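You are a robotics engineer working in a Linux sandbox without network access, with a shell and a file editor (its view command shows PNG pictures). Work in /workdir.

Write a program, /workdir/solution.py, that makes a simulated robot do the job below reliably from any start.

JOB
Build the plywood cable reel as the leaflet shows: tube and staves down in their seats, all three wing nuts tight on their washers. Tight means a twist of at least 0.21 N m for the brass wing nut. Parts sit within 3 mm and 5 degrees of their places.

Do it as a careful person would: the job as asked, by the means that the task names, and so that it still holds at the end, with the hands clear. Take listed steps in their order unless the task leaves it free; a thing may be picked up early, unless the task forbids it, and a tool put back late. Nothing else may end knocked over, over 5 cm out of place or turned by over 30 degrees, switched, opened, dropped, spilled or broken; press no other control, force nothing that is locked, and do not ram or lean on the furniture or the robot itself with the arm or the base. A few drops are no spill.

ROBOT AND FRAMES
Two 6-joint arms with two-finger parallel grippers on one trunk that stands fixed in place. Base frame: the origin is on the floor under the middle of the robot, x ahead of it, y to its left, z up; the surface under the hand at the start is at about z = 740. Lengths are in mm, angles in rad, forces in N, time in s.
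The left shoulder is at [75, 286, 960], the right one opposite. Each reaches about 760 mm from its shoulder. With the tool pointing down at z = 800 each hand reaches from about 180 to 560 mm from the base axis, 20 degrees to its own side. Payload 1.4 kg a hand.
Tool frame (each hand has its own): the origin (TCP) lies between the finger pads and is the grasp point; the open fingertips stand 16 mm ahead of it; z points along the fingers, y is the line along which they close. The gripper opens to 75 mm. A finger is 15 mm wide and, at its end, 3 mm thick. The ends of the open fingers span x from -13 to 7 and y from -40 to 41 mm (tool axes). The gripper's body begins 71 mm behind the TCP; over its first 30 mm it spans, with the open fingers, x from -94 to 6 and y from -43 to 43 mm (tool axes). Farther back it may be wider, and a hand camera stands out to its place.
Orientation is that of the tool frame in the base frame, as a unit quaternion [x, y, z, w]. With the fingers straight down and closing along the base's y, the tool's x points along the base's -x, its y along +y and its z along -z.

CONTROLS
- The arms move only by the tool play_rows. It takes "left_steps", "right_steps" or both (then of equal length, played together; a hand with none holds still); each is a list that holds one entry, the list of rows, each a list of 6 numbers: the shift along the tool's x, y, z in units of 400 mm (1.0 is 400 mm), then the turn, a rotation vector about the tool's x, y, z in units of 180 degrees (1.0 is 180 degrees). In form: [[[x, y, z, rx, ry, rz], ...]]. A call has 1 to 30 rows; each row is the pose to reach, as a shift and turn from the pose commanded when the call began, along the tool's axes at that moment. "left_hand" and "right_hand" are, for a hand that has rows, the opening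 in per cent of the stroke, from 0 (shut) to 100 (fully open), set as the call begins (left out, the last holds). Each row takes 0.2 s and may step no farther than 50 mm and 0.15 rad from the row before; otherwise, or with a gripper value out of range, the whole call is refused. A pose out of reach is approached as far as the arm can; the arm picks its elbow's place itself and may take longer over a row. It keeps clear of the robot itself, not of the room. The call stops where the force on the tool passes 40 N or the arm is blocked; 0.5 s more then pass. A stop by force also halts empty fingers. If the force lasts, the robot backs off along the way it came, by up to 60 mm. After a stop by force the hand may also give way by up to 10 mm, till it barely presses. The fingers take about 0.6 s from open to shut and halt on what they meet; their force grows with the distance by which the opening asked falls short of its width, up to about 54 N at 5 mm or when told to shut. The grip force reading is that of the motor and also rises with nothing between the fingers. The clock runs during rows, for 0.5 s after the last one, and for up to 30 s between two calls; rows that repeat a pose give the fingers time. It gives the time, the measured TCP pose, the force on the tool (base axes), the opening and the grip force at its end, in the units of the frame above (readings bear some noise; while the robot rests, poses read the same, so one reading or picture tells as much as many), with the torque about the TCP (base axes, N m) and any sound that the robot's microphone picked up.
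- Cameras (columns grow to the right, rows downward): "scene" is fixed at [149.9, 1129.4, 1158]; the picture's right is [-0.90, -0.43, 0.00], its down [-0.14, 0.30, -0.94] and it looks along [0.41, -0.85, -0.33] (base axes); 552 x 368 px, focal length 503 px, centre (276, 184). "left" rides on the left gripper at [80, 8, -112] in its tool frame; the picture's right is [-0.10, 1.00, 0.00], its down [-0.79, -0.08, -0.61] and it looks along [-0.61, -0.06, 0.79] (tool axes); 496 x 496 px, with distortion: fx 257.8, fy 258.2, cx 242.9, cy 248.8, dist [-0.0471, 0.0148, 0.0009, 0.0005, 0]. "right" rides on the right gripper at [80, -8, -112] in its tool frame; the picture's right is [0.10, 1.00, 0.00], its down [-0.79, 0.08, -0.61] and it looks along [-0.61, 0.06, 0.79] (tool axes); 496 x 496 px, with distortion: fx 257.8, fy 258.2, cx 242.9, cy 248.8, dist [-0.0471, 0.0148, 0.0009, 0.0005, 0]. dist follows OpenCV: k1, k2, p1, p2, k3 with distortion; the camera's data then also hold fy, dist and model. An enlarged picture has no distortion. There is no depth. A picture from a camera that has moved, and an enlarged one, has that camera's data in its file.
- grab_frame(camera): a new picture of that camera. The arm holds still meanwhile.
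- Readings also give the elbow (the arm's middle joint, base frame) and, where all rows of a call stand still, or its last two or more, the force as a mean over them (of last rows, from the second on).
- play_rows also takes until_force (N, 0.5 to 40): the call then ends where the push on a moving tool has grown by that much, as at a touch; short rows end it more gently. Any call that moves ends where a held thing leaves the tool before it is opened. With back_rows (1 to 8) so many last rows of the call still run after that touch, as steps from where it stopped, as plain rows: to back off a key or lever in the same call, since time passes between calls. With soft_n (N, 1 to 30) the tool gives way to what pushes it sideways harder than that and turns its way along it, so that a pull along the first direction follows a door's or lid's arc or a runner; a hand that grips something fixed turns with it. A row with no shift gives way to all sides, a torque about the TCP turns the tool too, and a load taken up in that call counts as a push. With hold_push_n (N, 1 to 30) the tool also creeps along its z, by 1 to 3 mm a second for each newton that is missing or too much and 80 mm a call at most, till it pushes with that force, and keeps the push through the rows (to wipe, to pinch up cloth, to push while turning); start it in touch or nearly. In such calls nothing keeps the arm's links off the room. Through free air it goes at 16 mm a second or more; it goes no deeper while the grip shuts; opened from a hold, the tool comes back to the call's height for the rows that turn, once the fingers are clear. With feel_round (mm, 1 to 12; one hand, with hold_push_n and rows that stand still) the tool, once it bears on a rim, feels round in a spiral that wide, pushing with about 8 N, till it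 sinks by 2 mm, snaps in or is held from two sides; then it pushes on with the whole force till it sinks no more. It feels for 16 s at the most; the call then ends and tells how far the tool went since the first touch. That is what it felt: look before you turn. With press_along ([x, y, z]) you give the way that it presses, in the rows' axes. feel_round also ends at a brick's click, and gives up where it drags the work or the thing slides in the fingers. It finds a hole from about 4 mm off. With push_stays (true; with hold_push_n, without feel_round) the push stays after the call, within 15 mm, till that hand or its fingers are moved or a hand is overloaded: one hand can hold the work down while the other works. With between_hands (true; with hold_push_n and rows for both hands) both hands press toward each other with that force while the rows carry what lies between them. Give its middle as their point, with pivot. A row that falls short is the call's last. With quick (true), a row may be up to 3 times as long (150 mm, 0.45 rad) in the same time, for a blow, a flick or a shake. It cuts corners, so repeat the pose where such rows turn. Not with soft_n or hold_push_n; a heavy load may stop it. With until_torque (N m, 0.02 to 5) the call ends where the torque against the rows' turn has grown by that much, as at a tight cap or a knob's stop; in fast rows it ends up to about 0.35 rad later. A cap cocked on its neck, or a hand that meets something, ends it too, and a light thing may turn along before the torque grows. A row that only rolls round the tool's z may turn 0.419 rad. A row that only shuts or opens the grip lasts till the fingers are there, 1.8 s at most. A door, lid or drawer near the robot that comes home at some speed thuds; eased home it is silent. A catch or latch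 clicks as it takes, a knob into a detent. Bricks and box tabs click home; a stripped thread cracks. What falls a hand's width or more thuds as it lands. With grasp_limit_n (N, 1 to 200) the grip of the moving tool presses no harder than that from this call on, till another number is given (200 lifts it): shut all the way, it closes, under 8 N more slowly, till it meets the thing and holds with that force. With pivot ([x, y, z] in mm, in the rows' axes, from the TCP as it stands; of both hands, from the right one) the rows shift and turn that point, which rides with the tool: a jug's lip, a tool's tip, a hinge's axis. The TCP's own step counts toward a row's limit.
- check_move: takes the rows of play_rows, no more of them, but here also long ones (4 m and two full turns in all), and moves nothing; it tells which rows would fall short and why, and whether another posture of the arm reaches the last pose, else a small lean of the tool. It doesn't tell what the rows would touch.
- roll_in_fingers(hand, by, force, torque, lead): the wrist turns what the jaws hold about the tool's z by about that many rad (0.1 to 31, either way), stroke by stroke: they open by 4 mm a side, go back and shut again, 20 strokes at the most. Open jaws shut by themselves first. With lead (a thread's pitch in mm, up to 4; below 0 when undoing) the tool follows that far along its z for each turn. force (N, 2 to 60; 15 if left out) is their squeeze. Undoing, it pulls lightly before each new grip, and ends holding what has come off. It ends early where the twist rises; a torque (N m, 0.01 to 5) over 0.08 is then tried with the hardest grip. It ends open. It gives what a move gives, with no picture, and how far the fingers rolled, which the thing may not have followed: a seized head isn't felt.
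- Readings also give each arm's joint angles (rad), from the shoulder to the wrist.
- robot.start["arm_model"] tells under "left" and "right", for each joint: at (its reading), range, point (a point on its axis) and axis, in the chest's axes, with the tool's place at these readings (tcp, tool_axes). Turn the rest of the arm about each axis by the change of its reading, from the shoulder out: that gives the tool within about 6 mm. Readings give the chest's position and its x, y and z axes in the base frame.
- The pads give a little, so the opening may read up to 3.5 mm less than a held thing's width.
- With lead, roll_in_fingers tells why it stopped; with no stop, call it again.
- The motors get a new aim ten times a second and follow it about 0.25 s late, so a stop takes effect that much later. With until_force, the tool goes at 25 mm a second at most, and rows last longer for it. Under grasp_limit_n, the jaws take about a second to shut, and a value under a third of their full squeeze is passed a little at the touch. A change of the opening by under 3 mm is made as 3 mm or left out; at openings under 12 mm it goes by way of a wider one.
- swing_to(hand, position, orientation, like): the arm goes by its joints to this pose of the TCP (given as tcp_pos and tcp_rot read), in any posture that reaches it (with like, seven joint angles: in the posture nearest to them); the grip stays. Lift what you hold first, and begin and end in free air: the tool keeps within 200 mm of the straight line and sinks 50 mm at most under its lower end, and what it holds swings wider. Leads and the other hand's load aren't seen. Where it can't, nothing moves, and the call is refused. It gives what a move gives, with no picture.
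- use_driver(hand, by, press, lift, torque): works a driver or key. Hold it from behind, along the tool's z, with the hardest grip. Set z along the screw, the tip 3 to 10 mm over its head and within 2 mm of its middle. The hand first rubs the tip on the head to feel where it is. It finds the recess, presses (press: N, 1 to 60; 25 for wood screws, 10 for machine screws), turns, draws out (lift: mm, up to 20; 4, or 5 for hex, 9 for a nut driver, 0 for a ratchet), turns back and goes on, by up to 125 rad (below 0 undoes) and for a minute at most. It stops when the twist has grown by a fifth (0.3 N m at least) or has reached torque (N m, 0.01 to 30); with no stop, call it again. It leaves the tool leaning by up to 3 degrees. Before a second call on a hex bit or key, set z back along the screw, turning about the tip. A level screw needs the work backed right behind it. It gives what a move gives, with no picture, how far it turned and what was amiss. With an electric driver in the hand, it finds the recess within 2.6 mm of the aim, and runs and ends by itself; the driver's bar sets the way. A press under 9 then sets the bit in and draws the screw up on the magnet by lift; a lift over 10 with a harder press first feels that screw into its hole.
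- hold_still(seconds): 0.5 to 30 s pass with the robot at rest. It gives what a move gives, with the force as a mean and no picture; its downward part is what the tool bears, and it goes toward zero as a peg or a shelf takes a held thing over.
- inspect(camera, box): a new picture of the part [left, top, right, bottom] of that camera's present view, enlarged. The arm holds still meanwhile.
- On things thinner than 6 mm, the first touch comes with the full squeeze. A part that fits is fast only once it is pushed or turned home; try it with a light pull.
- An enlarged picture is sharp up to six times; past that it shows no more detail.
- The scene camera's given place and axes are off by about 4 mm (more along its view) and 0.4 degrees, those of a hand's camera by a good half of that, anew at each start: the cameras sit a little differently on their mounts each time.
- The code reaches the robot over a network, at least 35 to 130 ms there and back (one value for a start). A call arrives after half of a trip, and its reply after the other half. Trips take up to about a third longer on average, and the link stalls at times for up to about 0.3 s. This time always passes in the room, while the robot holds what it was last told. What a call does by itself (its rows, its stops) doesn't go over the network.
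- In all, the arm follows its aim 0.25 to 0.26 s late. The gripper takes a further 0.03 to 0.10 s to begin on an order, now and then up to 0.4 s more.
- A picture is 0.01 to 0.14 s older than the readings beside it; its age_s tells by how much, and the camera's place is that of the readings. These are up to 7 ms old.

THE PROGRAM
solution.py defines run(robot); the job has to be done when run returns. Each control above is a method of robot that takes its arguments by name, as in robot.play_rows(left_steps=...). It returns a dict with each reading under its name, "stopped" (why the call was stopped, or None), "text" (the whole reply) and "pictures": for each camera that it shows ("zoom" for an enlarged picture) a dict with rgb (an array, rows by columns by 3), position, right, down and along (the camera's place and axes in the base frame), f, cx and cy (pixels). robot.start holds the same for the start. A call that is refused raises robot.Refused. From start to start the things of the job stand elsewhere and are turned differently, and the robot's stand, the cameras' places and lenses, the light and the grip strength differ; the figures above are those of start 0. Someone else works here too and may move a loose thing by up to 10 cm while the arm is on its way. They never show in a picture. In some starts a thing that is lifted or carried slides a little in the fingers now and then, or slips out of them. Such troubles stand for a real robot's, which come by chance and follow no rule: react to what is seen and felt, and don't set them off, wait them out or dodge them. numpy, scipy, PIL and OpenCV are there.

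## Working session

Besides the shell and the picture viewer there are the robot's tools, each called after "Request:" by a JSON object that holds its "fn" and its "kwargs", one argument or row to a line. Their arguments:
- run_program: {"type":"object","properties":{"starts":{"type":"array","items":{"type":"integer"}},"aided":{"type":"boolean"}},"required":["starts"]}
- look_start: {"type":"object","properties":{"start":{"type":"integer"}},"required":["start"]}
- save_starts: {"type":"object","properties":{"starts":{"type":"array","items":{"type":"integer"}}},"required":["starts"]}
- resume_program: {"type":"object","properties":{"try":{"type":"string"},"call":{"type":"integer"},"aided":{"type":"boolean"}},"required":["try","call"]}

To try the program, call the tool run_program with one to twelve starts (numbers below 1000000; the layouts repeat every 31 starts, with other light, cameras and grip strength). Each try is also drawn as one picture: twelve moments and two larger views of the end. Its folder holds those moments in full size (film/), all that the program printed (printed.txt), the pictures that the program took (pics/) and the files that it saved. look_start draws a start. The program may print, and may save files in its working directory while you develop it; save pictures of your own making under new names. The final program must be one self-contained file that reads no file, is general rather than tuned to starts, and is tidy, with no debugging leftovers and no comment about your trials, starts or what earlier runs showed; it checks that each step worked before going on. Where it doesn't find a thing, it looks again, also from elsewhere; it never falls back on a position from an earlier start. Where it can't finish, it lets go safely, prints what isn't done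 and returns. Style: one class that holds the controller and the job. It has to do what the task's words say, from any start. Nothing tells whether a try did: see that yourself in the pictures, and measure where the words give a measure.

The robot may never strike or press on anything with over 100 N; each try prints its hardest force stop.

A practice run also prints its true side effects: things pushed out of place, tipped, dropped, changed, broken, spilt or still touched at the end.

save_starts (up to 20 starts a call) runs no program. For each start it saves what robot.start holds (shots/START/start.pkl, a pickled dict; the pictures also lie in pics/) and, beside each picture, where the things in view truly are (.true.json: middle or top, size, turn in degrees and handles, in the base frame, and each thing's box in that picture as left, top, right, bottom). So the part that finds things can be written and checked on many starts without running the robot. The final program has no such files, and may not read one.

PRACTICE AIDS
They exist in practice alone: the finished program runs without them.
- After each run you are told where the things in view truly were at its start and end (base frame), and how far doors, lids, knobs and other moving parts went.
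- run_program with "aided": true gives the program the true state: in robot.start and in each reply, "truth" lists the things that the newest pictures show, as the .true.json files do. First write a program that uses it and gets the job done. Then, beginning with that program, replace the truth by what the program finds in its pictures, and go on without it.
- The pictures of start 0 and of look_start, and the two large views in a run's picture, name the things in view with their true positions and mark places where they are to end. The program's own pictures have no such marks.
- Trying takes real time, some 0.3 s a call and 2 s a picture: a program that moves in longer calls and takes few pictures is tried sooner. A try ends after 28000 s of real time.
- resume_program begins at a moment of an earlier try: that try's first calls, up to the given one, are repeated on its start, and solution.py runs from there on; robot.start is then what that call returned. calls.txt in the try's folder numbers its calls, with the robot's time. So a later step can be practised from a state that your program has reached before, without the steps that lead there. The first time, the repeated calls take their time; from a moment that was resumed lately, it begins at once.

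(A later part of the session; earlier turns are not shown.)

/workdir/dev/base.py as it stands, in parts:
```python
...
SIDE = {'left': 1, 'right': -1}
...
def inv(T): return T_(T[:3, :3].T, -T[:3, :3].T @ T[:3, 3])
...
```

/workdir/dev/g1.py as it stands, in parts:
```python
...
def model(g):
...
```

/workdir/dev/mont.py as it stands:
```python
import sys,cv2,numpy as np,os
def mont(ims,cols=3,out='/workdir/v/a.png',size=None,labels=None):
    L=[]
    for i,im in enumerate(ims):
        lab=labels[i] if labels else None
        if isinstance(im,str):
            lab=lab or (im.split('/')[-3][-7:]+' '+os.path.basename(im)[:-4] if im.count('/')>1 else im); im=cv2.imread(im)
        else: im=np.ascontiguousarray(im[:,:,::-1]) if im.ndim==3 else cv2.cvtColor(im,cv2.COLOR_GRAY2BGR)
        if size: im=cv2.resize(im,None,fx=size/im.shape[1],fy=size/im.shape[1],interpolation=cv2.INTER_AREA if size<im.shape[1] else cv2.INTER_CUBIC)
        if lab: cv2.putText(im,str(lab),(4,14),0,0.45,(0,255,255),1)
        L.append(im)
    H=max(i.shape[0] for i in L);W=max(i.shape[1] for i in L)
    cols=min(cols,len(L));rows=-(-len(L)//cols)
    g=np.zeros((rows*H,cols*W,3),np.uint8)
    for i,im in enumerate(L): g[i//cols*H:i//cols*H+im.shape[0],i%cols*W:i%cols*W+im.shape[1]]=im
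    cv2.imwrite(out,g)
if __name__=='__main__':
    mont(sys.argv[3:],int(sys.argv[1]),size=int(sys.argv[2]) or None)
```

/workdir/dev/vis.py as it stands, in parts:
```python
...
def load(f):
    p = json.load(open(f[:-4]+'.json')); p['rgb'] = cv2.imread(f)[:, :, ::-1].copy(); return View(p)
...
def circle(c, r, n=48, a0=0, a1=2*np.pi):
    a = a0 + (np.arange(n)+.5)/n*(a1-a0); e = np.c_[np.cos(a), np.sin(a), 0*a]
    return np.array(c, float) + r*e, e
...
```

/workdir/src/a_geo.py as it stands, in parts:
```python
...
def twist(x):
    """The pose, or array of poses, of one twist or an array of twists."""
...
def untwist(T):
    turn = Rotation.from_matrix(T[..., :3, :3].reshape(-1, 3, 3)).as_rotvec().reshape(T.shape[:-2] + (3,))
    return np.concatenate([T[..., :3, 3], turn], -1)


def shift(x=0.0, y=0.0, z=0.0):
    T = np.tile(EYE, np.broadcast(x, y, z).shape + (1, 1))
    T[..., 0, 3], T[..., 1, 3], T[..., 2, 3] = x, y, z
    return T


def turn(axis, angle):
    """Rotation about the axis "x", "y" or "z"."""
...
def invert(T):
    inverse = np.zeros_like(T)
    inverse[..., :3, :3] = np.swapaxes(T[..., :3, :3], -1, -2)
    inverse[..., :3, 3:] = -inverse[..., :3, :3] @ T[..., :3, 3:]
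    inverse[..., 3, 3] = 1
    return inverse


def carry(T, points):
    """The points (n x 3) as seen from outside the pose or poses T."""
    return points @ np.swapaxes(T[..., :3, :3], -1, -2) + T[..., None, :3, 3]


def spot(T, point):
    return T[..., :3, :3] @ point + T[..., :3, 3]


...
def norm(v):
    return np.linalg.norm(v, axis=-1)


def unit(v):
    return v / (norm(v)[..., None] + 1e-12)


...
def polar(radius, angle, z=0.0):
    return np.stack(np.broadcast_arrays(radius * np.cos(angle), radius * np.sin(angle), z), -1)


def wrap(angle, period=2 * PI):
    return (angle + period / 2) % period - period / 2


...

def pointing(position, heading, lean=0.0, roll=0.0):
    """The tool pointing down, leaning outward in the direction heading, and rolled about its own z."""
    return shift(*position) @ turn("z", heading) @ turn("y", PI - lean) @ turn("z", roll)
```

```bash
cd /workdir; cat > src/b_shapes.py <<'EOF'
# ---------------------------------------------------------------- solids
# A solid has a signed distance and edge samples: rows of place, tangent and the normals of the two faces.

def ring(inner, outer, low, high, at=(0, 0, 0), heading=0.0, half=PI, cut=False):
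    """An upright disc, ring or sector of a ring; with cut, one that is taken out of what came before it."""
    frame = shift(*at) @ turn("z", heading)
    beyond = 0.3 if cut else 0.0

    def distance(p):
        x, y = p[..., 0] - at[0], p[..., 1] - at[1]
        radius = np.hypot(x, y)
        side = np.maximum(radius - outer, inner - radius) if inner else radius - outer
        if half < PI:
            along, across = x * frame[0, 0] + y * frame[1, 0], np.abs(y * frame[0, 0] - x * frame[1, 0])
            side = np.maximum(side, across * np.cos(half) - along * np.sin(half))
        end = np.abs(p[..., 2] - (low + high) / 2) - (high - low) / 2 - beyond
        return np.minimum(np.maximum(side, end), 0) + np.hypot(np.maximum(side, 0), np.maximum(end, 0))

    def edges(step):
        rows, outward = [], -1 if cut else 1
        for radius, sign in ((outer, outward), (inner, -outward))[:2 if inner else 1]:
            count = max(16, int(2 * half * radius / step))
            for angle in half * ((2 * np.arange(count) + 1) / count - 1):
                out, along = polar(1, angle), polar(1, angle + PI / 2)
                rows += [(radius * out + z * UP, along, sign * out, cap * UP) for z, cap in ((low, -1), (high, 1))]
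        if not cut:
            count = max(12, int(2 * half * outer / 5))
            for angle in half * ((2 * np.arange(count) + 1) / count - 1):
                rows += line(polar(outer, angle, low), polar(outer, angle, high),
                             polar(1, angle - half / count), polar(1, angle + half / count), 1.5 * step)
        for end in (-1, 1) if half < PI and not cut else ():
            face, out = polar(1, end * (half + PI / 2)), polar(1, end * half)
            for radius, sign in ((outer, 1), (inner, -1)):
                rows += line(radius * out + low * UP, radius * out + high * UP, face, sign * out, step)
            for z, cap in ((low, -1), (high, 1)):
                rows += line(inner * out + z * UP, outer * out + z * UP, face, cap * UP, min(step, 2.5))
        rows = np.array(rows) @ frame[:3, :3].T
        rows[:, 0] += at
        return rows

    return SimpleNamespace(distance=distance, edges=edges, cut=cut)


def block(corners):
    """The convex hull of the corners."""
    corners = np.array(corners, float)
    hull = ConvexHull(corners)
    planes = np.unique(hull.equations.round(5), axis=0)

    def edges(step):
        rows = []
        for i, (simplex, neighbours) in enumerate(zip(hull.simplices, hull.neighbors)):
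            for k, j in enumerate(neighbours):
                a, b = hull.equations[[i, j], :3]
                if i < j and a @ b < 0.999:
                    rows += line(*corners[np.delete(simplex, k)], a, b, step)
        return np.array(rows)

    return SimpleNamespace(distance=lambda p: (p @ planes[:, :3].T + planes[:, 3]).max(-1), edges=edges, cut=False)


def box(xs, ys, zs):
    return block([(x, y, z) for x in xs for y in ys for z in zs])


def line(start, end, normal_a, normal_b, step):
    count = max(1, round(norm(end - start) / step))
    return [(start + (end - start) * (i + 0.5) / count, unit(end - start), normal_a, normal_b) for i in range(count)]


def make_shape(solids, step, **traits):
    """Joins solids into the model of a thing, with its true edges and some points inside it."""
    def distance(p):
        result = solids[0].distance(p)
        for solid in solids[1:]:
            result = np.maximum(result, -solid.distance(p)) if solid.cut else np.minimum(result, solid.distance(p))
        return result

    edges = np.vstack([solid.edges(step) for solid in solids])
    place, _, a, b = edges.transpose(1, 0, 2)
    edges = edges[(distance(place + 0.5 * a) > 0.2) & (distance(place + 0.5 * b) > 0.2)
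                  & (distance(place - 0.5 * (a + b)) < 0)]
    low, high = edges[:, 0].min(0), edges[:, 0].max(0)
    inside = np.random.default_rng(0).uniform(low, high, (6000, 3))
    inside = inside[distance(inside) < 0]
    centre = inside.mean(0)
    return SimpleNamespace(distance=distance, edges=edges, low=low, high=high, inside=inside[:60], centre=centre,
                           radius=norm(edges[:, 0] - centre).max(), outline=thin(edges[:, 0], 1.5 * step), **traits)


def thin(points, spacing):
    return points[np.unique(np.floor(points / spacing), axis=0, return_index=True)[1]]


# ---------------------------------------------------------------- the parts

PLY = 12.0
GROOVE = 6.0
ROD_TOP = 147.0
ROD_PLACES = polar(48.0, THIRDS + PI / 3)
WOOD, BLUE, BRASS, STEEL = range(4)
TINTS = np.array([[1, 0, -0.5], [-1, 0, 1], [0.5, 0.5, -0.8], [0.2, 0.2, 0.6]])


def drive_holes():
    return [ring(0, 12.9, -PLY, 0, at, cut=True) for at in polar(105.0, THIRDS)]


def reel_shape():
    """The bottom flange with its rods; the origin is the middle of its upper face."""
    solids = [ring(0, 134, -PLY, 0), *drive_holes(), ring(62.7, 74.7, -GROOVE, 0, cut=True),
              ring(0, 16.8, -GROOVE, 0, cut=True), ring(0, 12.5, -PLY, -GROOVE, cut=True)]
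    solids += [ring(0, 3, 0, ROD_TOP, at) for at in ROD_PLACES]
    return make_shape(solids, 6.0, colour=WOOD, period=2 * PI / 3, mass=0.55, rests=[shift(z=PLY)])


def top_shape():
    solids = [ring(0, 134, -PLY, 0), *drive_holes(), ring(0, 16.8, -PLY, 0, cut=True)]
    solids += [ring(0, 3.6, -PLY, 0, at, cut=True) for at in ROD_PLACES]
    return make_shape(solids, 6.0, colour=WOOD, period=2 * PI / 3, mass=0.45, rests=[shift(z=37), shift(z=PLY)])


def stave_shape():
    """The origin is on the drum's axis, at the stave's foot."""
    return make_shape([ring(63.7, 73.7, 0, 126, half=np.radians(58))], 5.0, colour=WOOD, period=2 * PI, mass=0.1,
                      rests=[EYE])


def tube_shape():
    return make_shape([ring(13, 16, 0, 136)], 4.0, colour=STEEL, period=0, mass=0.06, rests=[EYE])


def hub_shape():
    solids = [ring(0, 62, 0, 3), ring(0, 21, 3, 16), ring(0, 16.5, 0, 16, cut=True)]
    solids += [ring(0, 3.6, 0, 3, at, cut=True) for at in ROD_PLACES]
    return make_shape(solids, 4.0, colour=BLUE, period=2 * PI / 3, mass=0.1, rests=[EYE])


def washer_shape():
    return make_shape([ring(3.3, 11, 0, 2)], 1.8, colour=STEEL, period=0, mass=0.006, rests=[EYE])


def nut_shape():
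    """The origin is the middle of the bearing face; the wings reach along y."""
    wing = [(6.7, 1.8), (13, 5.1), (16.5, 14), (14, 18), (9, 17), (5, 8.5)]
    angles = np.arange(24) * PI / 12
    solids = [block([*polar(7, angles), *polar(5.5, angles, 8.2)]), ring(0, 3.3, 0, 8.2, cut=True)]
    solids += [block([(x, side * y, z) for y, z in wing for x in (-1.25, 1.25)]) for side in (-1, 1)]
    shape = make_shape(solids, 1.3, colour=BRASS, period=2 * PI, mass=0.012)
    shape.rests = [resting(shape, turn("y", np.radians(tilt))) for tilt in (113, 0, 161)]
    return shape


def board_shape():
    solids = [box((-65, 65), (-65, 65), (0, 8))]
    solids += [box((17, 53), (y - 4, y + 4), (8, 16)) for y in (-44, 0, 44)]
    return make_shape(solids, 6.0, colour=None, period=2 * PI, mass=0.2, rests=[EYE])


def resting(shape, attitude):
    """The attitude, shifted so that the shape lies on z = 0 with its centre over the origin."""
    centre = spot(attitude, shape.centre)
    return shift(-centre[0], -centre[1], -carry(attitude, shape.edges[:, 0])[:, 2].min()) @ attitude


# ---------------------------------------------------------------- the gripper

FINGERTIP = 16.0
FINGER_SECTIONS = [(16, -5.6, 3), (5, -16, 5), (-11, -31, 8.5), (-25, -44, 14), (-38, -58, 19), (-51, -94, 26),
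                   (-71, -94, 26)]
CAMERA_PLACE = np.array([79.4, 7.85, -112.3])
CAMERA_AXES = np.array([[-0.0973, -0.7869, -0.6094], [0.9953, -0.0770, -0.0595], [-0.0003, -0.6123, 0.7906]])
ARM_BALLS = [(1, (0, 0, z), 48) for z in (60, 130, 200, 264)] + [(2, (x, 0, 50), 42) for x in (50, 100, 150, 200, 245)]
ARM_BALLS += [(3, (30, 0, 10), 40), (3, (74, 0, 42), 36), (4, (0, 0, 0), 38), (5, (40, 0, 0), 36), (5, (72, 0, 0), 42)]


def camera_mount(hand):
    mirror = np.diag([1, SIDE[hand], 1])
    T = shift(*mirror @ CAMERA_PLACE)
    T[:3, :3] = Rotation.from_matrix(mirror @ CAMERA_AXES @ np.diag([SIDE[hand], 1, 1])).as_matrix()
    return T


def gripper_pieces(opening):
    """The corners of the convex pieces of the gripper, in the tool's frame."""
    pieces = []
    for side in (-1, 1):
        rims = [[(x, side * (opening / 2 + y), z) for x in (6, back) for y in (0, thickness)]
                for z, back, thickness in FINGER_SECTIONS]
        pieces += [np.array(a + b) for a, b in zip(rims, rims[1:])]
    for xs, ys, zs in (((-94, 6), (-44, 44), (-86, -71)), ((-73, -15), (-29, 29), (-170, -86))):
        pieces.append(np.array([(x, y, z) for x in xs for y in ys for z in zs], float))
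    return pieces


def gripper_balls(hand, opening):
    """Balls (x, y, z, radius) that cover the gripper and its camera; they are small near the fingertips."""
    balls = []
    depths, backs, thicknesses = np.array(FINGER_SECTIONS)[::-1].T
    for z in (16, 12, 7, 1, -6, -14, -23, -33, -44, -56, -67):
        back, thickness = np.interp(z, depths, backs), np.interp(z, depths, thicknesses)
        radius = thickness / 2
        count = int((6 - back - thickness) / max(4.0, 0.8 * thickness)) + 2
        for x in np.linspace(6 - radius, back + radius, count):
            balls += [(x, side * (opening / 2 + radius), min(z, FINGERTIP - radius), radius) for side in (-1, 1)]
    balls += [(x, y, -79, 14) for x in np.linspace(-82, -6, 5) for y in (-33, -11, 11, 33)]
    balls += [(x, 8 * SIDE[hand], -118, 9) for x in (0, 18, 36, 54)] + [(82, 8 * SIDE[hand], -118, 16)]
    return np.array(balls)


EOF
cat > src/c_vision.py <<'EOF'
# ---------------------------------------------------------------- pictures

def make_view(camera, picture):
    """An undistorted picture with its pinhole model."""
    rgb, f, centre = picture["rgb"], picture["f"], np.array([picture["cx"], picture["cy"]])
    if "dist" in picture:
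        lens = np.array([[f, 0, centre[0]], [0, picture["fy"], centre[1]], [0, 0, 1]])
        rgb = cv2.undistort(rgb, lens, np.array(picture["dist"], float), None, lens * [[1, 1, 1], [1, f / lens[1, 1], 1], [1, 1, 1]])
    return SimpleNamespace(camera=camera, rgb=rgb, f=f, centre=centre, size=np.array(rgb.shape[1::-1]),
                           smooth=cv2.GaussianBlur(rgb.astype(np.float32), (0, 0), 0.7), chamfer=None, colours=None)


def stated_pose(picture):
    T = shift(*picture["position"])
    T[:3, :3] = Rotation.from_matrix(np.array([picture["right"], picture["down"], picture["along"]]).T).as_matrix()
    return T


def project(view, points):
    return points[..., :2] / np.maximum(points[..., 2:], 5.0) * view.f + view.centre


def pixel_at(view, pixels):
    """Rows and columns of the pixels, and whether each shows the room rather than the robot or nothing."""
    inside = ((pixels > 2) & (pixels < view.size - 3)).all(-1)
    column, row = np.moveaxis(np.clip(pixels + 0.5, 0, view.size - 1).astype(np.int32), -1, 0)
    return row, column, inside & ~view.hidden[row, column]


def colour_maps(view):
    """For each pixel, how much it looks like wood, blue paint, brass and bare steel."""
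    if view.colours is None:
        rgb = view.smooth / view.white
        hue, saturation, value = cv2.split(cv2.cvtColor(rgb.astype(np.float32) + 0.02, cv2.COLOR_RGB2HSV))

        def ramp(x, none, full):
            return np.clip((x - none) / (full - none), 0, 1)

        view.colours = np.array([
            ramp(hue, 8, 18) * ramp(hue, 48, 42) * ramp(saturation, 0.18, 0.3) * ramp(value, 0.3, 0.5),
            ramp(hue, 190, 203) * ramp(hue, 245, 232) * ramp(saturation, 0.22, 0.36),
            ramp(hue, 36, 43) * ramp(hue, 80, 68) * ramp(saturation, 0.14, 0.3) * ramp(value, 0.3, 0.5),
            ramp(saturation, 0.24, 0.15) * ramp(value, 1.1, 1.35)])
    return view.colours


def chamfer_maps(view):
    """For each of eight directions, the distance from every pixel to the nearest edge of about that direction."""
    if view.chamfer is None:
        dx, dy = (cv2.Sobel(view.smooth, cv2.CV_32F, i, 1 - i) for i in (1, 0))
        size = dx * dx + dy * dy
        strongest = size.argmax(-1)[..., None]
        dx, dy, size = (np.take_along_axis(a, strongest, -1)[..., 0] for a in (dx, dy, size))
        floor = max(14.0, 2.5 * np.sqrt(np.median(size)))
        edge = cv2.Canny(dx.astype(np.int16), dy.astype(np.int16), floor, 2 * floor, L2gradient=True) > 0
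        direction = np.arctan2(dx, -dy) * 8 / PI
        view.chamfer = np.array([
            cv2.distanceTransform((~edge | (np.abs(wrap(direction - k, 8)) > 1.0)).astype(np.uint8), cv2.DIST_L2, 3)
            for k in range(8)])
    return view.chamfer


def facing(edges, eyes):
    """Which edges would show from eyes (in the shape's frame) if nothing stood before them."""
    place, _, a, b = edges.transpose(1, 0, 2)
    sees_a, sees_b = eyes @ a.T > dot(a, place), eyes @ b.T > dot(b, place)
    return np.where(dot(a, b) < 0.8, sees_a | sees_b, sees_a ^ sees_b)


def unblocked(starts, eye, shape):
    """Which straight lines from starts to eye (in the shape's frame) pass the shape by."""
    ray = eye - starts + 1e-9
    crossings = (np.array([shape.low, shape.high])[:, None] - starts) / ray
    enter, leave = np.maximum(crossings.min(0).max(1), 0), np.minimum(crossings.max(0).min(1), 1)
    near = leave > enter
    free = np.ones(len(starts), bool)
    if near.any():
        share = enter[near, None] + (leave - enter)[near, None] * np.linspace(0.02, 1, 48) ** 1.5
        free[near] = shape.distance(starts[near, None] + share[..., None] * ray[near, None]).min(1) > -0.1
    return free


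def match(view, shape, edges, poses, tolerance):
    """How well the shape at each of the poses (in the camera's frame) explains the picture, and how much of it shows."""
    places = carry(poses, edges[:, 0])
    pixels = project(view, places)
    run = project(view, places + 0.1 * edges[:, 1] @ np.swapaxes(poses[:, :3, :3], 1, 2)) - pixels
    direction = np.rint(np.arctan2(run[..., 1], run[..., 0]) * 8 / PI).astype(int) % 8
    row, column, shown = pixel_at(view, pixels)
    front = facing(edges, invert(poses)[:, :3, 3])
    reach = np.maximum(1.3, tolerance * view.f / np.maximum(places[..., 2], 20))
    close = 1 / (1 + (chamfer_maps(view)[direction, row, column] / reach) ** 2)
    seen = (front & shown).sum(1)
    score = (close * (front & shown)).sum(1) / (seen + 2)
    if shape.colour is not None:
        row, column, shown = pixel_at(view, project(view, carry(poses, shape.inside)))
        score *= 0.4 + 0.6 * (colour_maps(view)[shape.colour, row, column] * shown).sum(1) / (shown.sum(1) + 0.5)
    return score, seen / (front.sum(1) + 1e-9)


def anneal(score, shape, spread, finest, rng, count=400):
    """Searches the twists of the shape within the covariance spread for the one that scores best."""
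    root = np.linalg.cholesky(spread + 1e-12 * np.eye(6))
    sample = shape.outline[::max(1, len(shape.outline) // 40)]
    motion = np.concatenate([np.broadcast_to(np.eye(3), (len(sample), 3, 3)), np.cross(sample[:, None], np.eye(3)).transpose(0, 2, 1)], 2) @ root
    sizes, axes = np.linalg.eigh(np.einsum("nij,nik->jk", motion, motion) / len(sample))
    sizes, root = np.sqrt(np.maximum(sizes, 1e-12)), root @ axes
    tolerance = max(finest, sizes.max() / 2.5)
    trials = rng.normal(size=(2 * count, 6))
    trials[0] = 0
    while True:
        scores = score(trials @ root.T, tolerance)
        order = np.argsort(0.004 * dot(trials, trials) - scores)
        if tolerance < 0.7 * finest:
            return root @ trials[order[0]], scores[order[0]]
        best = trials[order[:count // 10]]
        trials = best[(rng.random(count) ** 2 * len(best)).astype(int)]
        trials = np.vstack([best, trials + rng.normal(size=trials.shape) * np.minimum(0.5, 0.6 * tolerance / sizes)])
        tolerance *= 0.72


def edge_offsets(view, shape, edges, pose, reach):
    """Looks for each edge along its normal. Gives the pixels off, their slope for a twist, and which were found."""
    place, tangent, a, b = edges.transpose(1, 0, 2)
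    R, eye = pose[:3, :3], invert(pose)[:3, 3]
    points = carry(pose, place)
    pixels = project(view, points)
    along = unit(project(view, points + 0.01 * tangent @ R.T) - pixels)
    across = along[:, ::-1] * [1, -1]
    sees_a, sees_b = dot(eye - place, a) > 0, dot(eye - place, b) > 0
    higher = (a - b) @ R.T @ view.up
    own_a = np.where(sees_a & sees_b, higher > 0, sees_a)
    inward = -np.where(own_a[:, None], b, a)
    across *= np.sign(dot(project(view, points + 0.01 * inward @ R.T) - pixels, across) + 1e-15)[:, None]
    steps = np.arange(-np.ceil(reach) - 1, np.ceil(reach) + 1.1, 0.5)
    grid = (pixels[:, None] + steps[:, None] * across[:, None]).astype(np.float32)
    profile = sum(cv2.remap(view.smooth, *np.moveaxis(grid + np.float32(k * along[:, None]), -1, 0), cv2.INTER_LINEAR,
                            borderMode=cv2.BORDER_REPLICATE) for k in (-1, 0, 1)) / 3
    rise = profile[:, 2:] - profile[:, :-2]
    steps, strength = steps[1:-1], norm(rise)
    weight = np.sqrt(strength) * np.exp(-0.5 * (steps / (0.6 * reach)) ** 2)
    if shape.colour is not None:
        signed = (sees_a ^ sees_b) | (np.abs(higher) > 0.5)
        weight *= np.where(signed[:, None] & (rise @ TINTS[shape.colour] < 0), 0.4, 1.0)
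    peak = (strength[:, 1:-1] >= strength[:, :-2]) & (strength[:, 1:-1] > strength[:, 2:]) & (strength[:, 1:-1] > 5)
    index, each = (weight[:, 1:-1] * peak).argmax(1) + 1, np.arange(len(edges))
    before, top, after = (strength[each, index + k] for k in (-1, 0, 1))
    offsets = steps[index] + 0.25 * (before - after) / np.minimum(before - 2 * top + after, -1e-6)
    pull = np.c_[across, -dot(across, points[:, :2]) / points[:, 2]] * (view.f / points[:, 2:]) @ R
    return offsets, np.c_[pull, np.cross(place, pull)], peak.any(1)


def fit_edges(view, shape, edges, pose, spread, start, reach):
    """The twist from pose that lays the edges on those of the picture, its information, and the share that fits."""
    prior, estimate = np.linalg.inv(spread), start
    grain = np.hypot(0.5, 0.12 * view.f / norm(spot(pose, shape.centre)))
    for reach in np.geomspace(max(reach, 3 * grain), 3 * grain, 4):
        offsets, slope, found = edge_offsets(view, shape, edges, pose @ twist(estimate), reach)
        known, step = untwist(invert(pose @ twist(estimate)) @ pose), np.zeros(6)
        for scale in (reach / 2, reach / 3, reach / 4):
            miss = offsets - slope @ step
            weight = found / (1 + (miss / scale) ** 2) ** 2 / grain ** 2 / max(1.0, np.sqrt(len(edges) / 12))
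            information = slope.T @ (slope * weight[:, None])
            step = np.linalg.solve(information + prior, slope.T @ (weight * offsets) + prior @ known)
        estimate = untwist(twist(estimate) @ twist(step))
    return estimate, information, found & (np.abs(offsets - slope @ step) < 1.6 * grain)


EOF
cat > dev/shp.py <<'EOF'
import time,sys
sys.path.insert(0,'/workdir/dev')
for f in ('a_geo','b_shapes','c_vision'): exec(compile(open(f'/workdir/src/{f}.py').read(),f,'exec'))
import json,glob,pickle,os
from mont import mont
np.set_printoptions(precision=2,suppress=True,linewidth=200)
def loadpic(f):
    p=json.load(open(f[:-4]+'.json')); p['rgb']=cv2.imread(f)[:,:,::-1].copy(); return p
def loadview(f):
    p=loadpic(f); v=make_view('x',p); v.T=stated_pose(p); v.hidden=np.zeros(v.rgb.shape[:2],bool); v.up=v.T[2,:3]; v.white=np.array([100,100,100.]); return v
def vis_edges(v,sh,Z):
    eye=invert(Z)[:3,3]; e=sh.edges[facing(sh.edges,eye)]
    e=e[pixel_at(v,project(v,carry(Z,e[:,0])))[2]]
    return e[unblocked(e[:,0]+.25*(e[:,2]+e[:,3]),eye,sh)]
def draw(v,Z,e,good=None,k=2,im=None):
    if im is None: im=cv2.resize(v.rgb,None,fx=k,fy=k,interpolation=cv2.INTER_CUBIC)
    for i,u in enumerate(project(v,carry(Z,e[:,0]))):
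        cv2.circle(im,tuple(int(x*4) for x in ((u+.5)*k-.5)),5,(0,255,0) if good is None or good[i] else (255,0,0),-1,cv2.LINE_AA,2)
    return im
EOF
cat > /tmp/t2.py <<'EOF'
exec(open('/workdir/dev/shp.py').read())
for n in ('reel','top','stave','tube','hub','washer','nut','board'):
    t=time.time(); s=eval(n+'_shape()'); print(n,len(s.edges),len(s.outline),len(s.inside),s.centre,s.radius,round(time.time()-t,2))
print(len(gripper_balls('left',40)),camera_mount('right'))
rng=np.random.default_rng(0)
sh=reel_shape(); ims=[]
for f in ('runs/008_start4/pics/003_zoom.png','runs/007_start4/pics/010_zoom.png','runs/005_start4/pics/004_zoom.png','runs/007_start4/pics/007_zoom.png'):
    v=loadview(f); Z=invert(v.T)@shift(521,208,752)@turn('z',np.radians(-182))
    S=np.diag([8,8,6,.02,.02,.03])**2 if '005' not in f else np.diag([15,15,10,.05,.05,.06])**2
    e=vis_edges(v,sh,Z); t=time.time()
    x,s=anneal(lambda X,tol: match(v,sh,e[::2],Z@twist(X),tol)[0],sh,S,1.,rng); t1=time.time()
    e=vis_edges(v,sh,Z@twist(x)); t2=time.time()
    x,H,good=fit_edges(v,sh,e,Z,S,x,6); print(x,s,good.mean(),t1-t,t2-t1,time.time()-t2)
    ims.append(draw(v,Z@twist(x),e,good,1.5))
mont(ims,2)
EOF
python3 /tmp/t2.py
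```

```text
reel 1360 520 60 [-2.13 -0.66 -4.1 ] 160.01271174033343 0.03
top 674 360 60 [ 1.21  0.55 -6.08] 135.46707047029713 0.02
stave 717 436 60 [57.93  0.03 63.22] 90.32219116655291 0.01
tube 550 476 60 [ 0.    0.12 67.19] 70.67332163814757 0.01
hub 501 164 60 [1.34 0.9  2.72] 63.677384498510605 0.01
washer 121 38 60 [0.09 0.06 0.99] 11.155846320682018 0.0
nut 334 190 60 [-0.07 -0.2   6.59] 18.27839199705021 0.01
board 234 90 60 [2.29 0.7  4.42] 94.04396041935406 0.01
135 [[   0.1    -0.79   -0.61   79.4 ]
 [   1.      0.08    0.06   -7.85]
 [   0.     -0.61    0.79 -112.3 ]
 [   0.      0.      0.      1.  ]]
[-0.98  4.48 -4.38  0.   -0.    0.01] 0.6228750298301329 0.7077625570776256 0.17427325248718262 0.005860805511474609 0.007823705673217773
[-0.91  4.96 -4.2   0.   -0.    0.01] 0.524204302967867 0.5706051873198847 0.1411423683166504 0.004698038101196289 0.008736371994018555
[ 4.99  7.51  1.58  0.05 -0.01  0.07] 0.6500030475776297 0.5914786967418546 0.19347023963928223 0.004603385925292969 0.0067596435546875
[-0.99  3.09 -4.57  0.    0.    0.01] 0.5053690754774365 0.6294964028776978 0.17507553100585938 0.008345603942871094 0.008156538009643555
```

View /workdir/v/a.png

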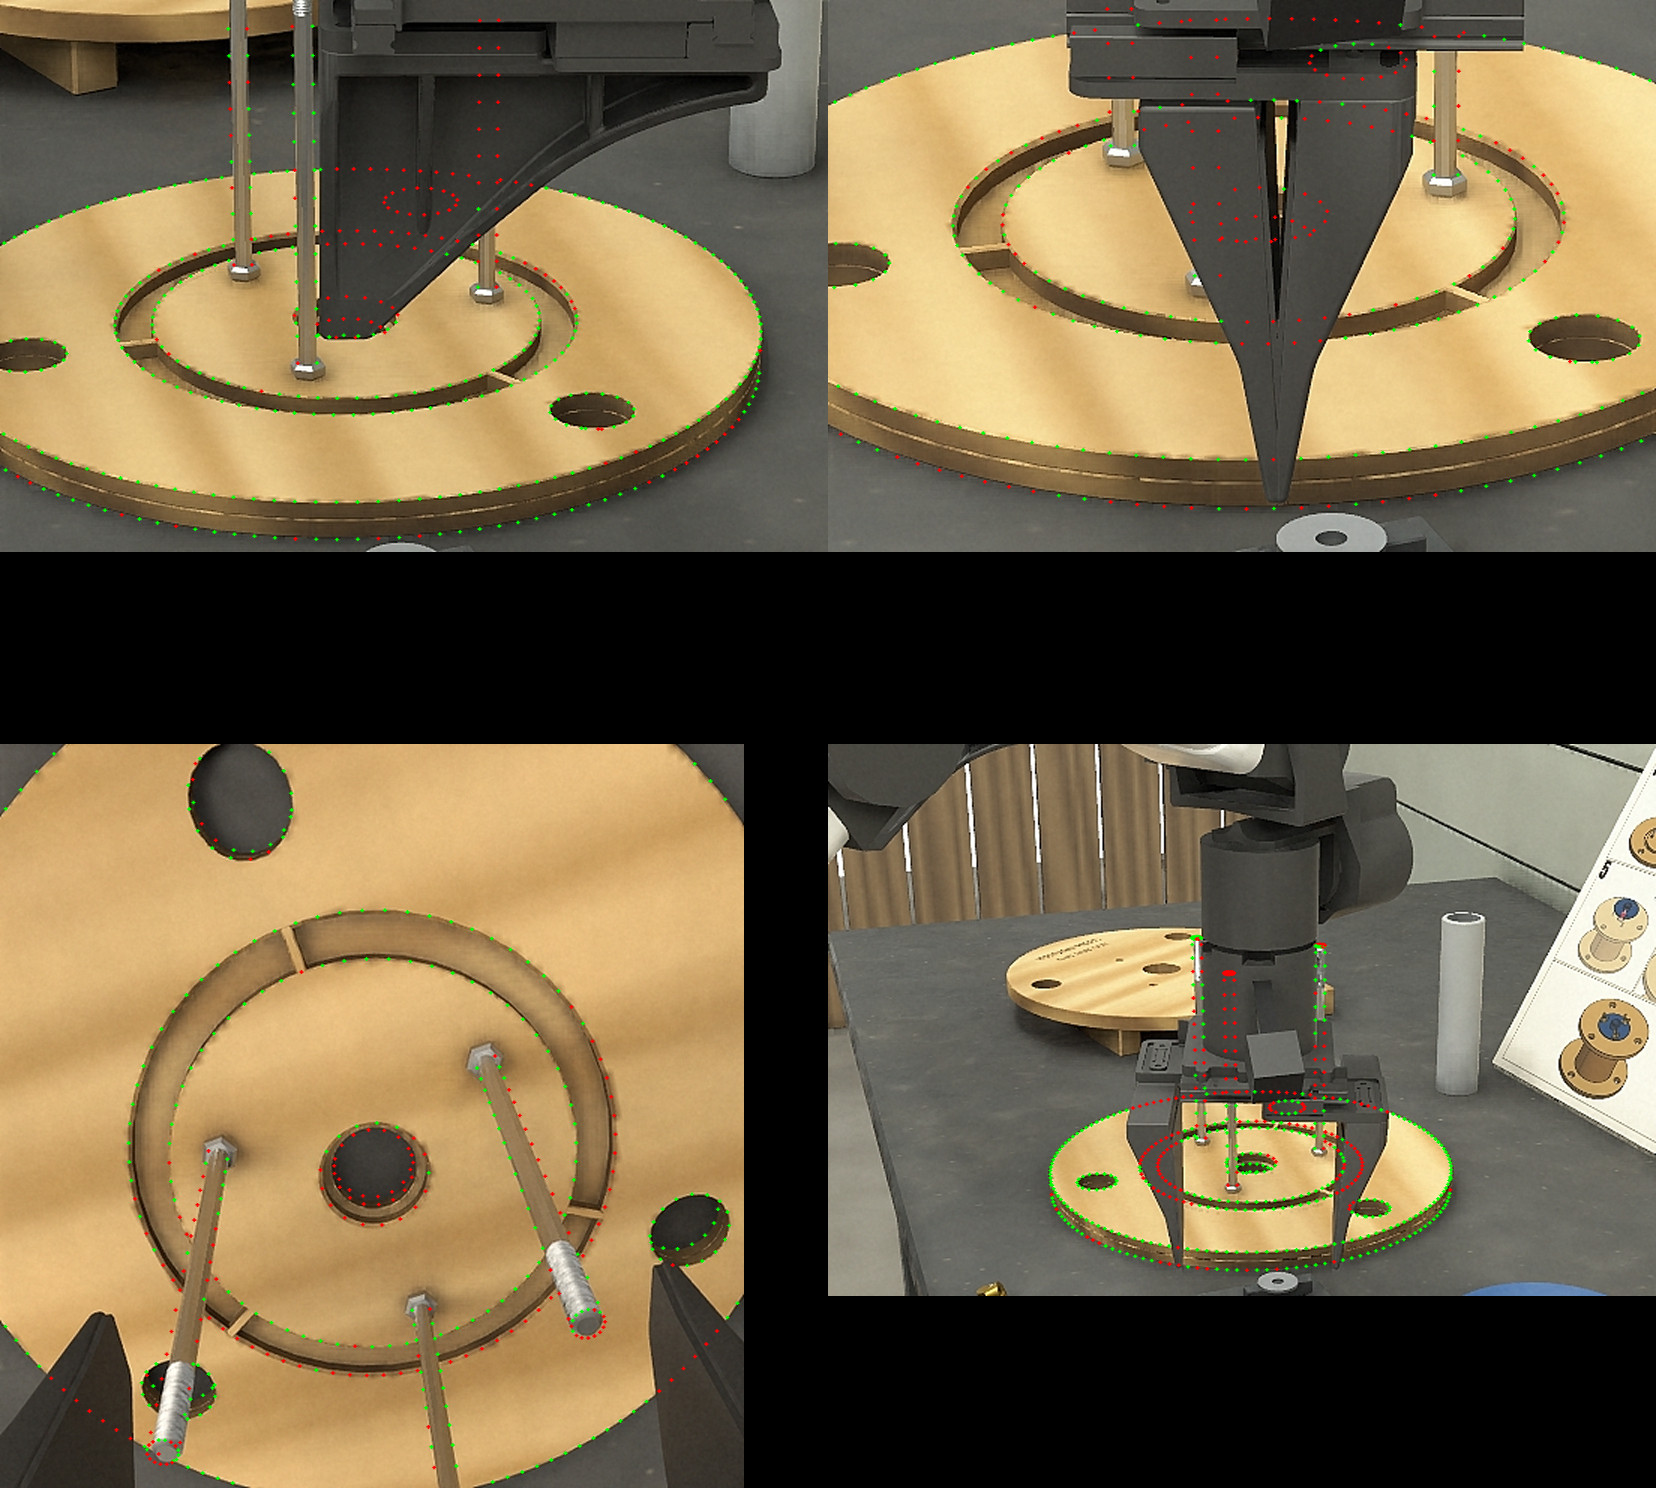

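```bash
cd /workdir; cat > dev/dims.py <<'EOF'
exec(open('/workdir/dev/shp.py').read())
rng=np.random.default_rng(0)
def truth(start):
    out={}
    for f in glob.glob(f'/workdir/shots/{start}/pics/*.true.json'):
        d=json.load(open(f))
        for t in (d if isinstance(d,list) else d.get('things',d)): out[(t['name'],tuple(t['centre']))]=t
    return list(out.values())
def first_fit(v,sh,Z,S):
    e=sh.edges[::2]
    x,s=anneal(lambda X,tol: match(v,sh,e,Z@twist(X),tol)[0],sh,S,.6,rng)
    e=vis_edges(v,sh,Z@twist(x))
    if len(e)<30: return None,0
    x,H,good=fit_edges(v,sh,e,Z,S*4,x,6); return Z@twist(x),good.mean()
def solve_dims(make,dims,free,items,iters=4,eps=.05):
    """make(dims)->shape; items=[(view,Z)]"""
    for it in range(iters):
        sh=make(dims); D=[]
        for k in free:
            d=dict(dims); d[k]+=eps; s2=make(d); tr=cKDTree(np.c_[s2.edges[:,0],s2.edges[:,2]*3,s2.edges[:,3]*3]); D.append((s2,tr))
        rows=[]
        for i,(v,Z) in enumerate(items):
            e=vis_edges(v,sh,Z); grain=np.hypot(.5,.12*v.f/norm(spot(Z,sh.centre)))
            off,sl,found=edge_offsets(v,sh,e,Z,(5 if it<2 else 3)*grain)
            cols=[]
            for s2,tr in D:
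                dd,j=tr.query(np.c_[e[:,0],e[:,2]*3,e[:,3]*3]); dp=s2.edges[j,0]-e[:,0]; dp-=e[:,1]*dot(dp,e[:,1])[:,None]
                cols.append(np.where(norm(dp)<4*eps,dot(sl[:,:3],dp)/eps,0))
            rows.append((off/grain,sl/grain,np.array(cols).T/grain,found))
        xs=[np.zeros(6)]*len(items); p=np.zeros(len(free))
        for k in range(6):
            H=np.eye(len(free))*.3; g=np.zeros(len(free)); st=[]
            for (o,A,B,f),x in zip(rows,xs):
                r=o-A@x-B@p; w=f/(1+(r/(2 if it<2 else 1))**2)**2
                Ai=np.linalg.inv(A.T@(A*w[:,None])+np.diag([.01]*3+[100]*3)); C=A.T@(B*w[:,None]); a=A.T@(w*o)
                H+=B.T@(B*w[:,None])-C.T@Ai@C; g+=B.T@(w*o)-C.T@Ai@a; st.append((Ai,C,a))
            p=np.linalg.solve(H,g); xs=[Ai@(a-C@p) for Ai,C,a in st]
        items=[(v,Z@twist(x)) for (v,Z),x in zip(items,xs)]
        for k,d in zip(free,p): dims[k]+=d
    print({k:(round(dims[k],2),round(s,2)) for k,s in zip(free,np.sqrt(np.diag(np.linalg.inv(H))))})
    return items
EOF
cat > /tmp/t3.py <<'EOF'
exec(open('/workdir/dev/dims.py').read())
sizes={}
for s in range(31):
    for t in truth(s): sizes.setdefault(t['name'],set()).add(tuple(t['size']))
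for k,v in sizes.items(): print(k,sorted(v)[:6])
def make(d):
    solids=[ring(0,134,-d['ply'],0)]+[ring(0,d['hr'],-d['ply'],0,at,cut=True) for at in polar(d['hR'],THIRDS)]
    solids+=[ring(d['gi'],d['go'],-d['g'],0,cut=True),ring(0,d['sr'],-d['g'],0,cut=True),ring(0,d['br'],-d['ply'],-d['g'],cut=True)]
    solids+=[ring(0,d['rr'],0,d['top'],at) for at in polar(d['rR'],THIRDS+PI/3)]
    return make_shape(solids,6.,colour=WOOD)
d=dict(ply=11.,hr=12.9,hR=105,gi=62.7,go=74.7,g=5.5,sr=16.8,br=12.5,rr=3,top=148,rR=48)
sh=make(d); items=[]
for run in ['005_start4','005_start5','005_start6','005_start7','005_start10','005_start13','007_start4','008_start4','006_start2','006_start8']:
    s=int(run.split('start')[1]); t=[t for t in truth(s) if t['name'].startswith('bottom')][0]
    W=shift(*t['centre'][:2],751)@turn('z',np.radians(t['yaw']-90))
    fs=sorted(glob.glob(f'runs/{run}/pics/*.png'))
    for f in fs[:14]:
        v=loadview(f); Z=invert(v.T)@W; u=project(v,Z[:3,3])
        if Z[2,3]<50 or (u<0).any() or (u>v.size).any() or v.f/Z[2,3]<.9: continue
        Z,q=first_fit(v,sh,Z,np.diag([15,15,10,.05,.05,.06])**2 if v.size[0]==496 else np.diag([8,8,6,.02,.02,.03])**2)
        if q>.55: items.append((v,Z))
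print(len(items))
items=solve_dims(make,d,list(d),items)
sh=make(d); ims=[]
for v,Z in sorted(items,key=lambda a:-a[0].f/a[1][2,3])[:6]:
    e=vis_edges(v,sh,Z); x,H,good=fit_edges(v,sh,e,Z,np.eye(6)*1e-9,np.zeros(6),2); ims.append(draw(v,Z,e,good,1.2))
mont(ims,3)
EOF
python3 /tmp/t3.py
```

```text
bottom flange with tie rods [(268.0, 268.0, 159.0)]
arbor tube [(32.0, 32.0, 136.0)]
drum stave [(40.0, 125.0, 126.0)]
top flange [(268.0, 268.0, 18.0)]
hub plate [(122.0, 124.0, 16.0)]
wide washer [(23.0, 22.0, 2.0)]
brass wing nut [(33.0, 14.0, 18.0)]
hardware board [(130.0, 130.0, 16.0)]
flange rest [(120.0, 210.0, 25.0)]
32
{'ply': (np.float64(11.19), np.float64(0.02)), 'hr': (np.float64(12.73), np.float64(0.01)), 'hR': (np.float64(104.96), np.float64(0.02)), 'gi': (np.float64(62.83), np.float64(0.01)), 'go': (np.float64(75.0), np.float64(0.01)), 'g': (np.float64(6.03), np.float64(0.05)), 'sr': (np.float64(17.2), np.float64(0.02)), 'br': (np.float64(13.27), np.float64(0.02)), 'rr': (np.float64(2.75), np.float64(0.01)), 'top': (np.float64(146.28), np.float64(0.04)), 'rR': (np.float64(47.71), np.float64(0.01))}
```

View /workdir/v/a.png

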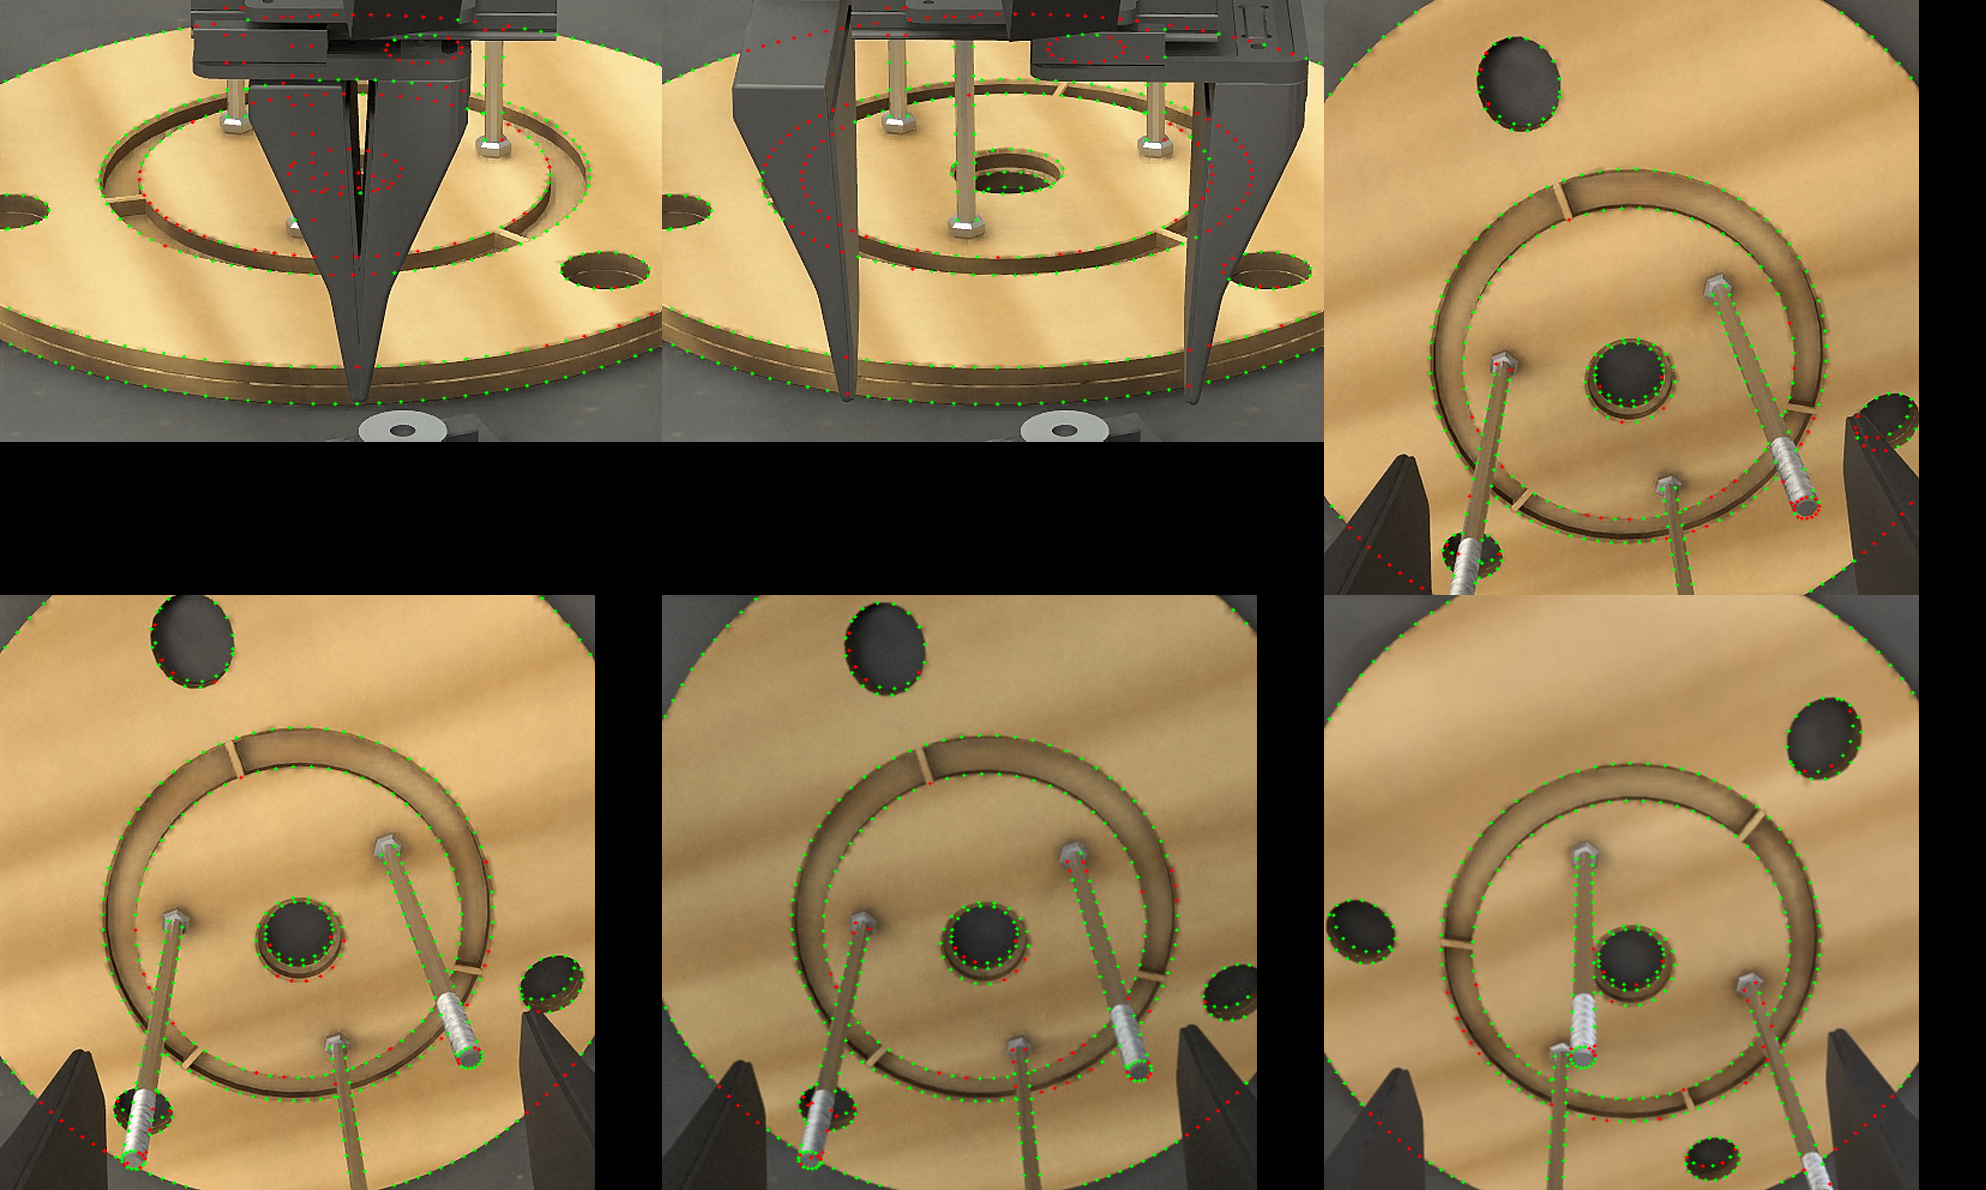

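```bash
cd /workdir; cat > /tmp/t4.py <<'EOF'
exec(open('/workdir/dev/dims.py').read())
which=sys.argv[1]
R=lambda a:turn('z',np.radians(a))
if which=='top':
    def make(d):
        solids=[ring(0,134,-d['ply'],0)]+[ring(0,d['hr'],-d['ply'],0,at,cut=True) for at in polar(d['hR'],THIRDS)]
        solids+=[ring(0,d['sr'],-d['ply'],0,cut=True)]+[ring(0,d['rr'],-d['ply'],0,at,cut=True) for at in polar(d['rR'],THIRDS+PI/3)]
        return make_shape(solids,6.,colour=WOOD)
    d=dict(ply=11.5,hr=12.8,hR=105,sr=17,rr=3.6,rR=48); name='top'; place=lambda t: shift(*t['centre'][:2],t['centre'][2]+9)@R(t['yaw']-90)
if which=='stave':
    make=lambda d: make_shape([ring(d['ri'],d['ro'],0,126,half=np.radians(d['half']))],5.,colour=WOOD)
    d=dict(ri=63.7,ro=73.7,half=58); name='drum'; place=lambda t: shift(*t['centre'][:2],740)@R(t['yaw'])@shift(-53.7)
if which=='tube':
    make=lambda d: make_shape([ring(d['ri'],d['ro'],0,136)],4.,colour=STEEL)
    d=dict(ri=13,ro=16); name='arbor'; place=lambda t: shift(*t['centre'][:2],740)
if which=='hub':
    def make(d):
        solids=[ring(0,62,0,d['t']),ring(0,d['br'],d['t'],d['h']),ring(0,d['bi'],0,d['h'],cut=True)]+[ring(0,d['rr'],0,d['t'],at,cut=True) for at in polar(d['rR'],THIRDS+PI/3)]
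        return make_shape(solids,4.,colour=BLUE)
    d=dict(t=3,br=21,h=16,bi=15,rr=3.6,rR=48); name='hub'; place=lambda t: shift(*t['centre'][:2],740)@R(t['yaw']-90)
if which=='washer':
    make=lambda d: make_shape([ring(d['ri'],11,0,d['t'])],1.8,colour=STEEL)
    d=dict(ri=3.3,t=2); name='wide'; place=lambda t: shift(*t['centre'][:2],756)
sh=make(d); items=[]
for run in ['005_start4','005_start5','005_start6','005_start7','005_start10','005_start13','007_start4','008_start4']:
    s=int(run.split('start')[1])
    for t in [t for t in truth(s) if t['name'].startswith(name)]:
      W=place(t)
      for f in sorted(glob.glob(f'runs/{run}/pics/*.png')):
        v=loadview(f); Z=invert(v.T)@W; c=spot(Z,sh.centre); u=project(v,c)
        if c[2]<50 or (u<20).any() or (u>v.size-20).any() or v.f/c[2]<(.9 if which!='washer' else 2): continue
        Z,q=first_fit(v,sh,Z,np.diag([15,15,10,.05,.05,.08])**2 if v.size[0]==496 else np.diag([8,8,6,.02,.02,.03])**2)
        if q>.5: items.append((v,Z))
print(len(items))
items=solve_dims(make,d,list(d),items)
sh=make(d); ims=[]
for v,Z in sorted(items,key=lambda a:-a[0].f/a[1][2,3])[:6]:
    e=vis_edges(v,sh,Z); x,H,good=fit_edges(v,sh,e,Z,np.eye(6)*1e-9,np.zeros(6),2); im=draw(v,Z,e,good,2)
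    u=project(v,carry(Z,e[:,0]))*2; c=(u.min(0)+u.max(0))/2; r=(u.max(0)-u.min(0)).max()*.6
    ims.append(cv2.warpAffine(im,np.array([[1,0,r-c[0]],[0,1,r-c[1]]])*160/r,(320,320),flags=cv2.INTER_CUBIC))
mont(ims,6,out=f'v/{which}.png')
EOF
for w in top stave tube hub washer; do python3 /tmp/t4.py $w 2>&1 | sed 's/np.float64//g' | tail -3; done; python3 -c "
import cv2,numpy as np
ims=[cv2.imread(f'v/{w}.png') for w in 'top stave tube hub washer'.split()]
ims=[np.pad(i,((0,0),(0,1920-i.shape[1]),(0,0))) for i in ims if i is not None]
cv2.imwrite('v/a.png',np.vstack(ims))"
```

```text
  File "/workdir/dev/mont.py", line 12, in mont
    H=max(i.shape[0] for i in L);W=max(i.shape[1] for i in L)
ValueError: max() iterable argument is empty
17
{'ri': ((64.57), (0.17)), 'ro': ((74.59), (0.19)), 'half': ((57.78), (0.06))}
1
{'ri': ((12.1), (0.34)), 'ro': ((15.89), (0.32))}
  File "/workdir/dev/mont.py", line 12, in mont
    H=max(i.shape[0] for i in L);W=max(i.shape[1] for i in L)
ValueError: max() iterable argument is empty
    return umr_minimum(a, axis, None, out, keepdims, initial, where)
ValueError: zero-size array to reduction operation minimum which has no identity[ WARN:0@0.009] global loadsave.cpp:275 findDecoder imread_('v/top.png'): can't open/read file: check file path/integrity
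[ WARN:0@0.027] global loadsave.cpp:275 findDecoder imread_('v/hub.png'): can't open/read file: check file path/integrity
[ WARN:0@0.027] global loadsave.cpp:275 findDecoder imread_('v/washer.png'): can't open/read file: check file path/integrity
```

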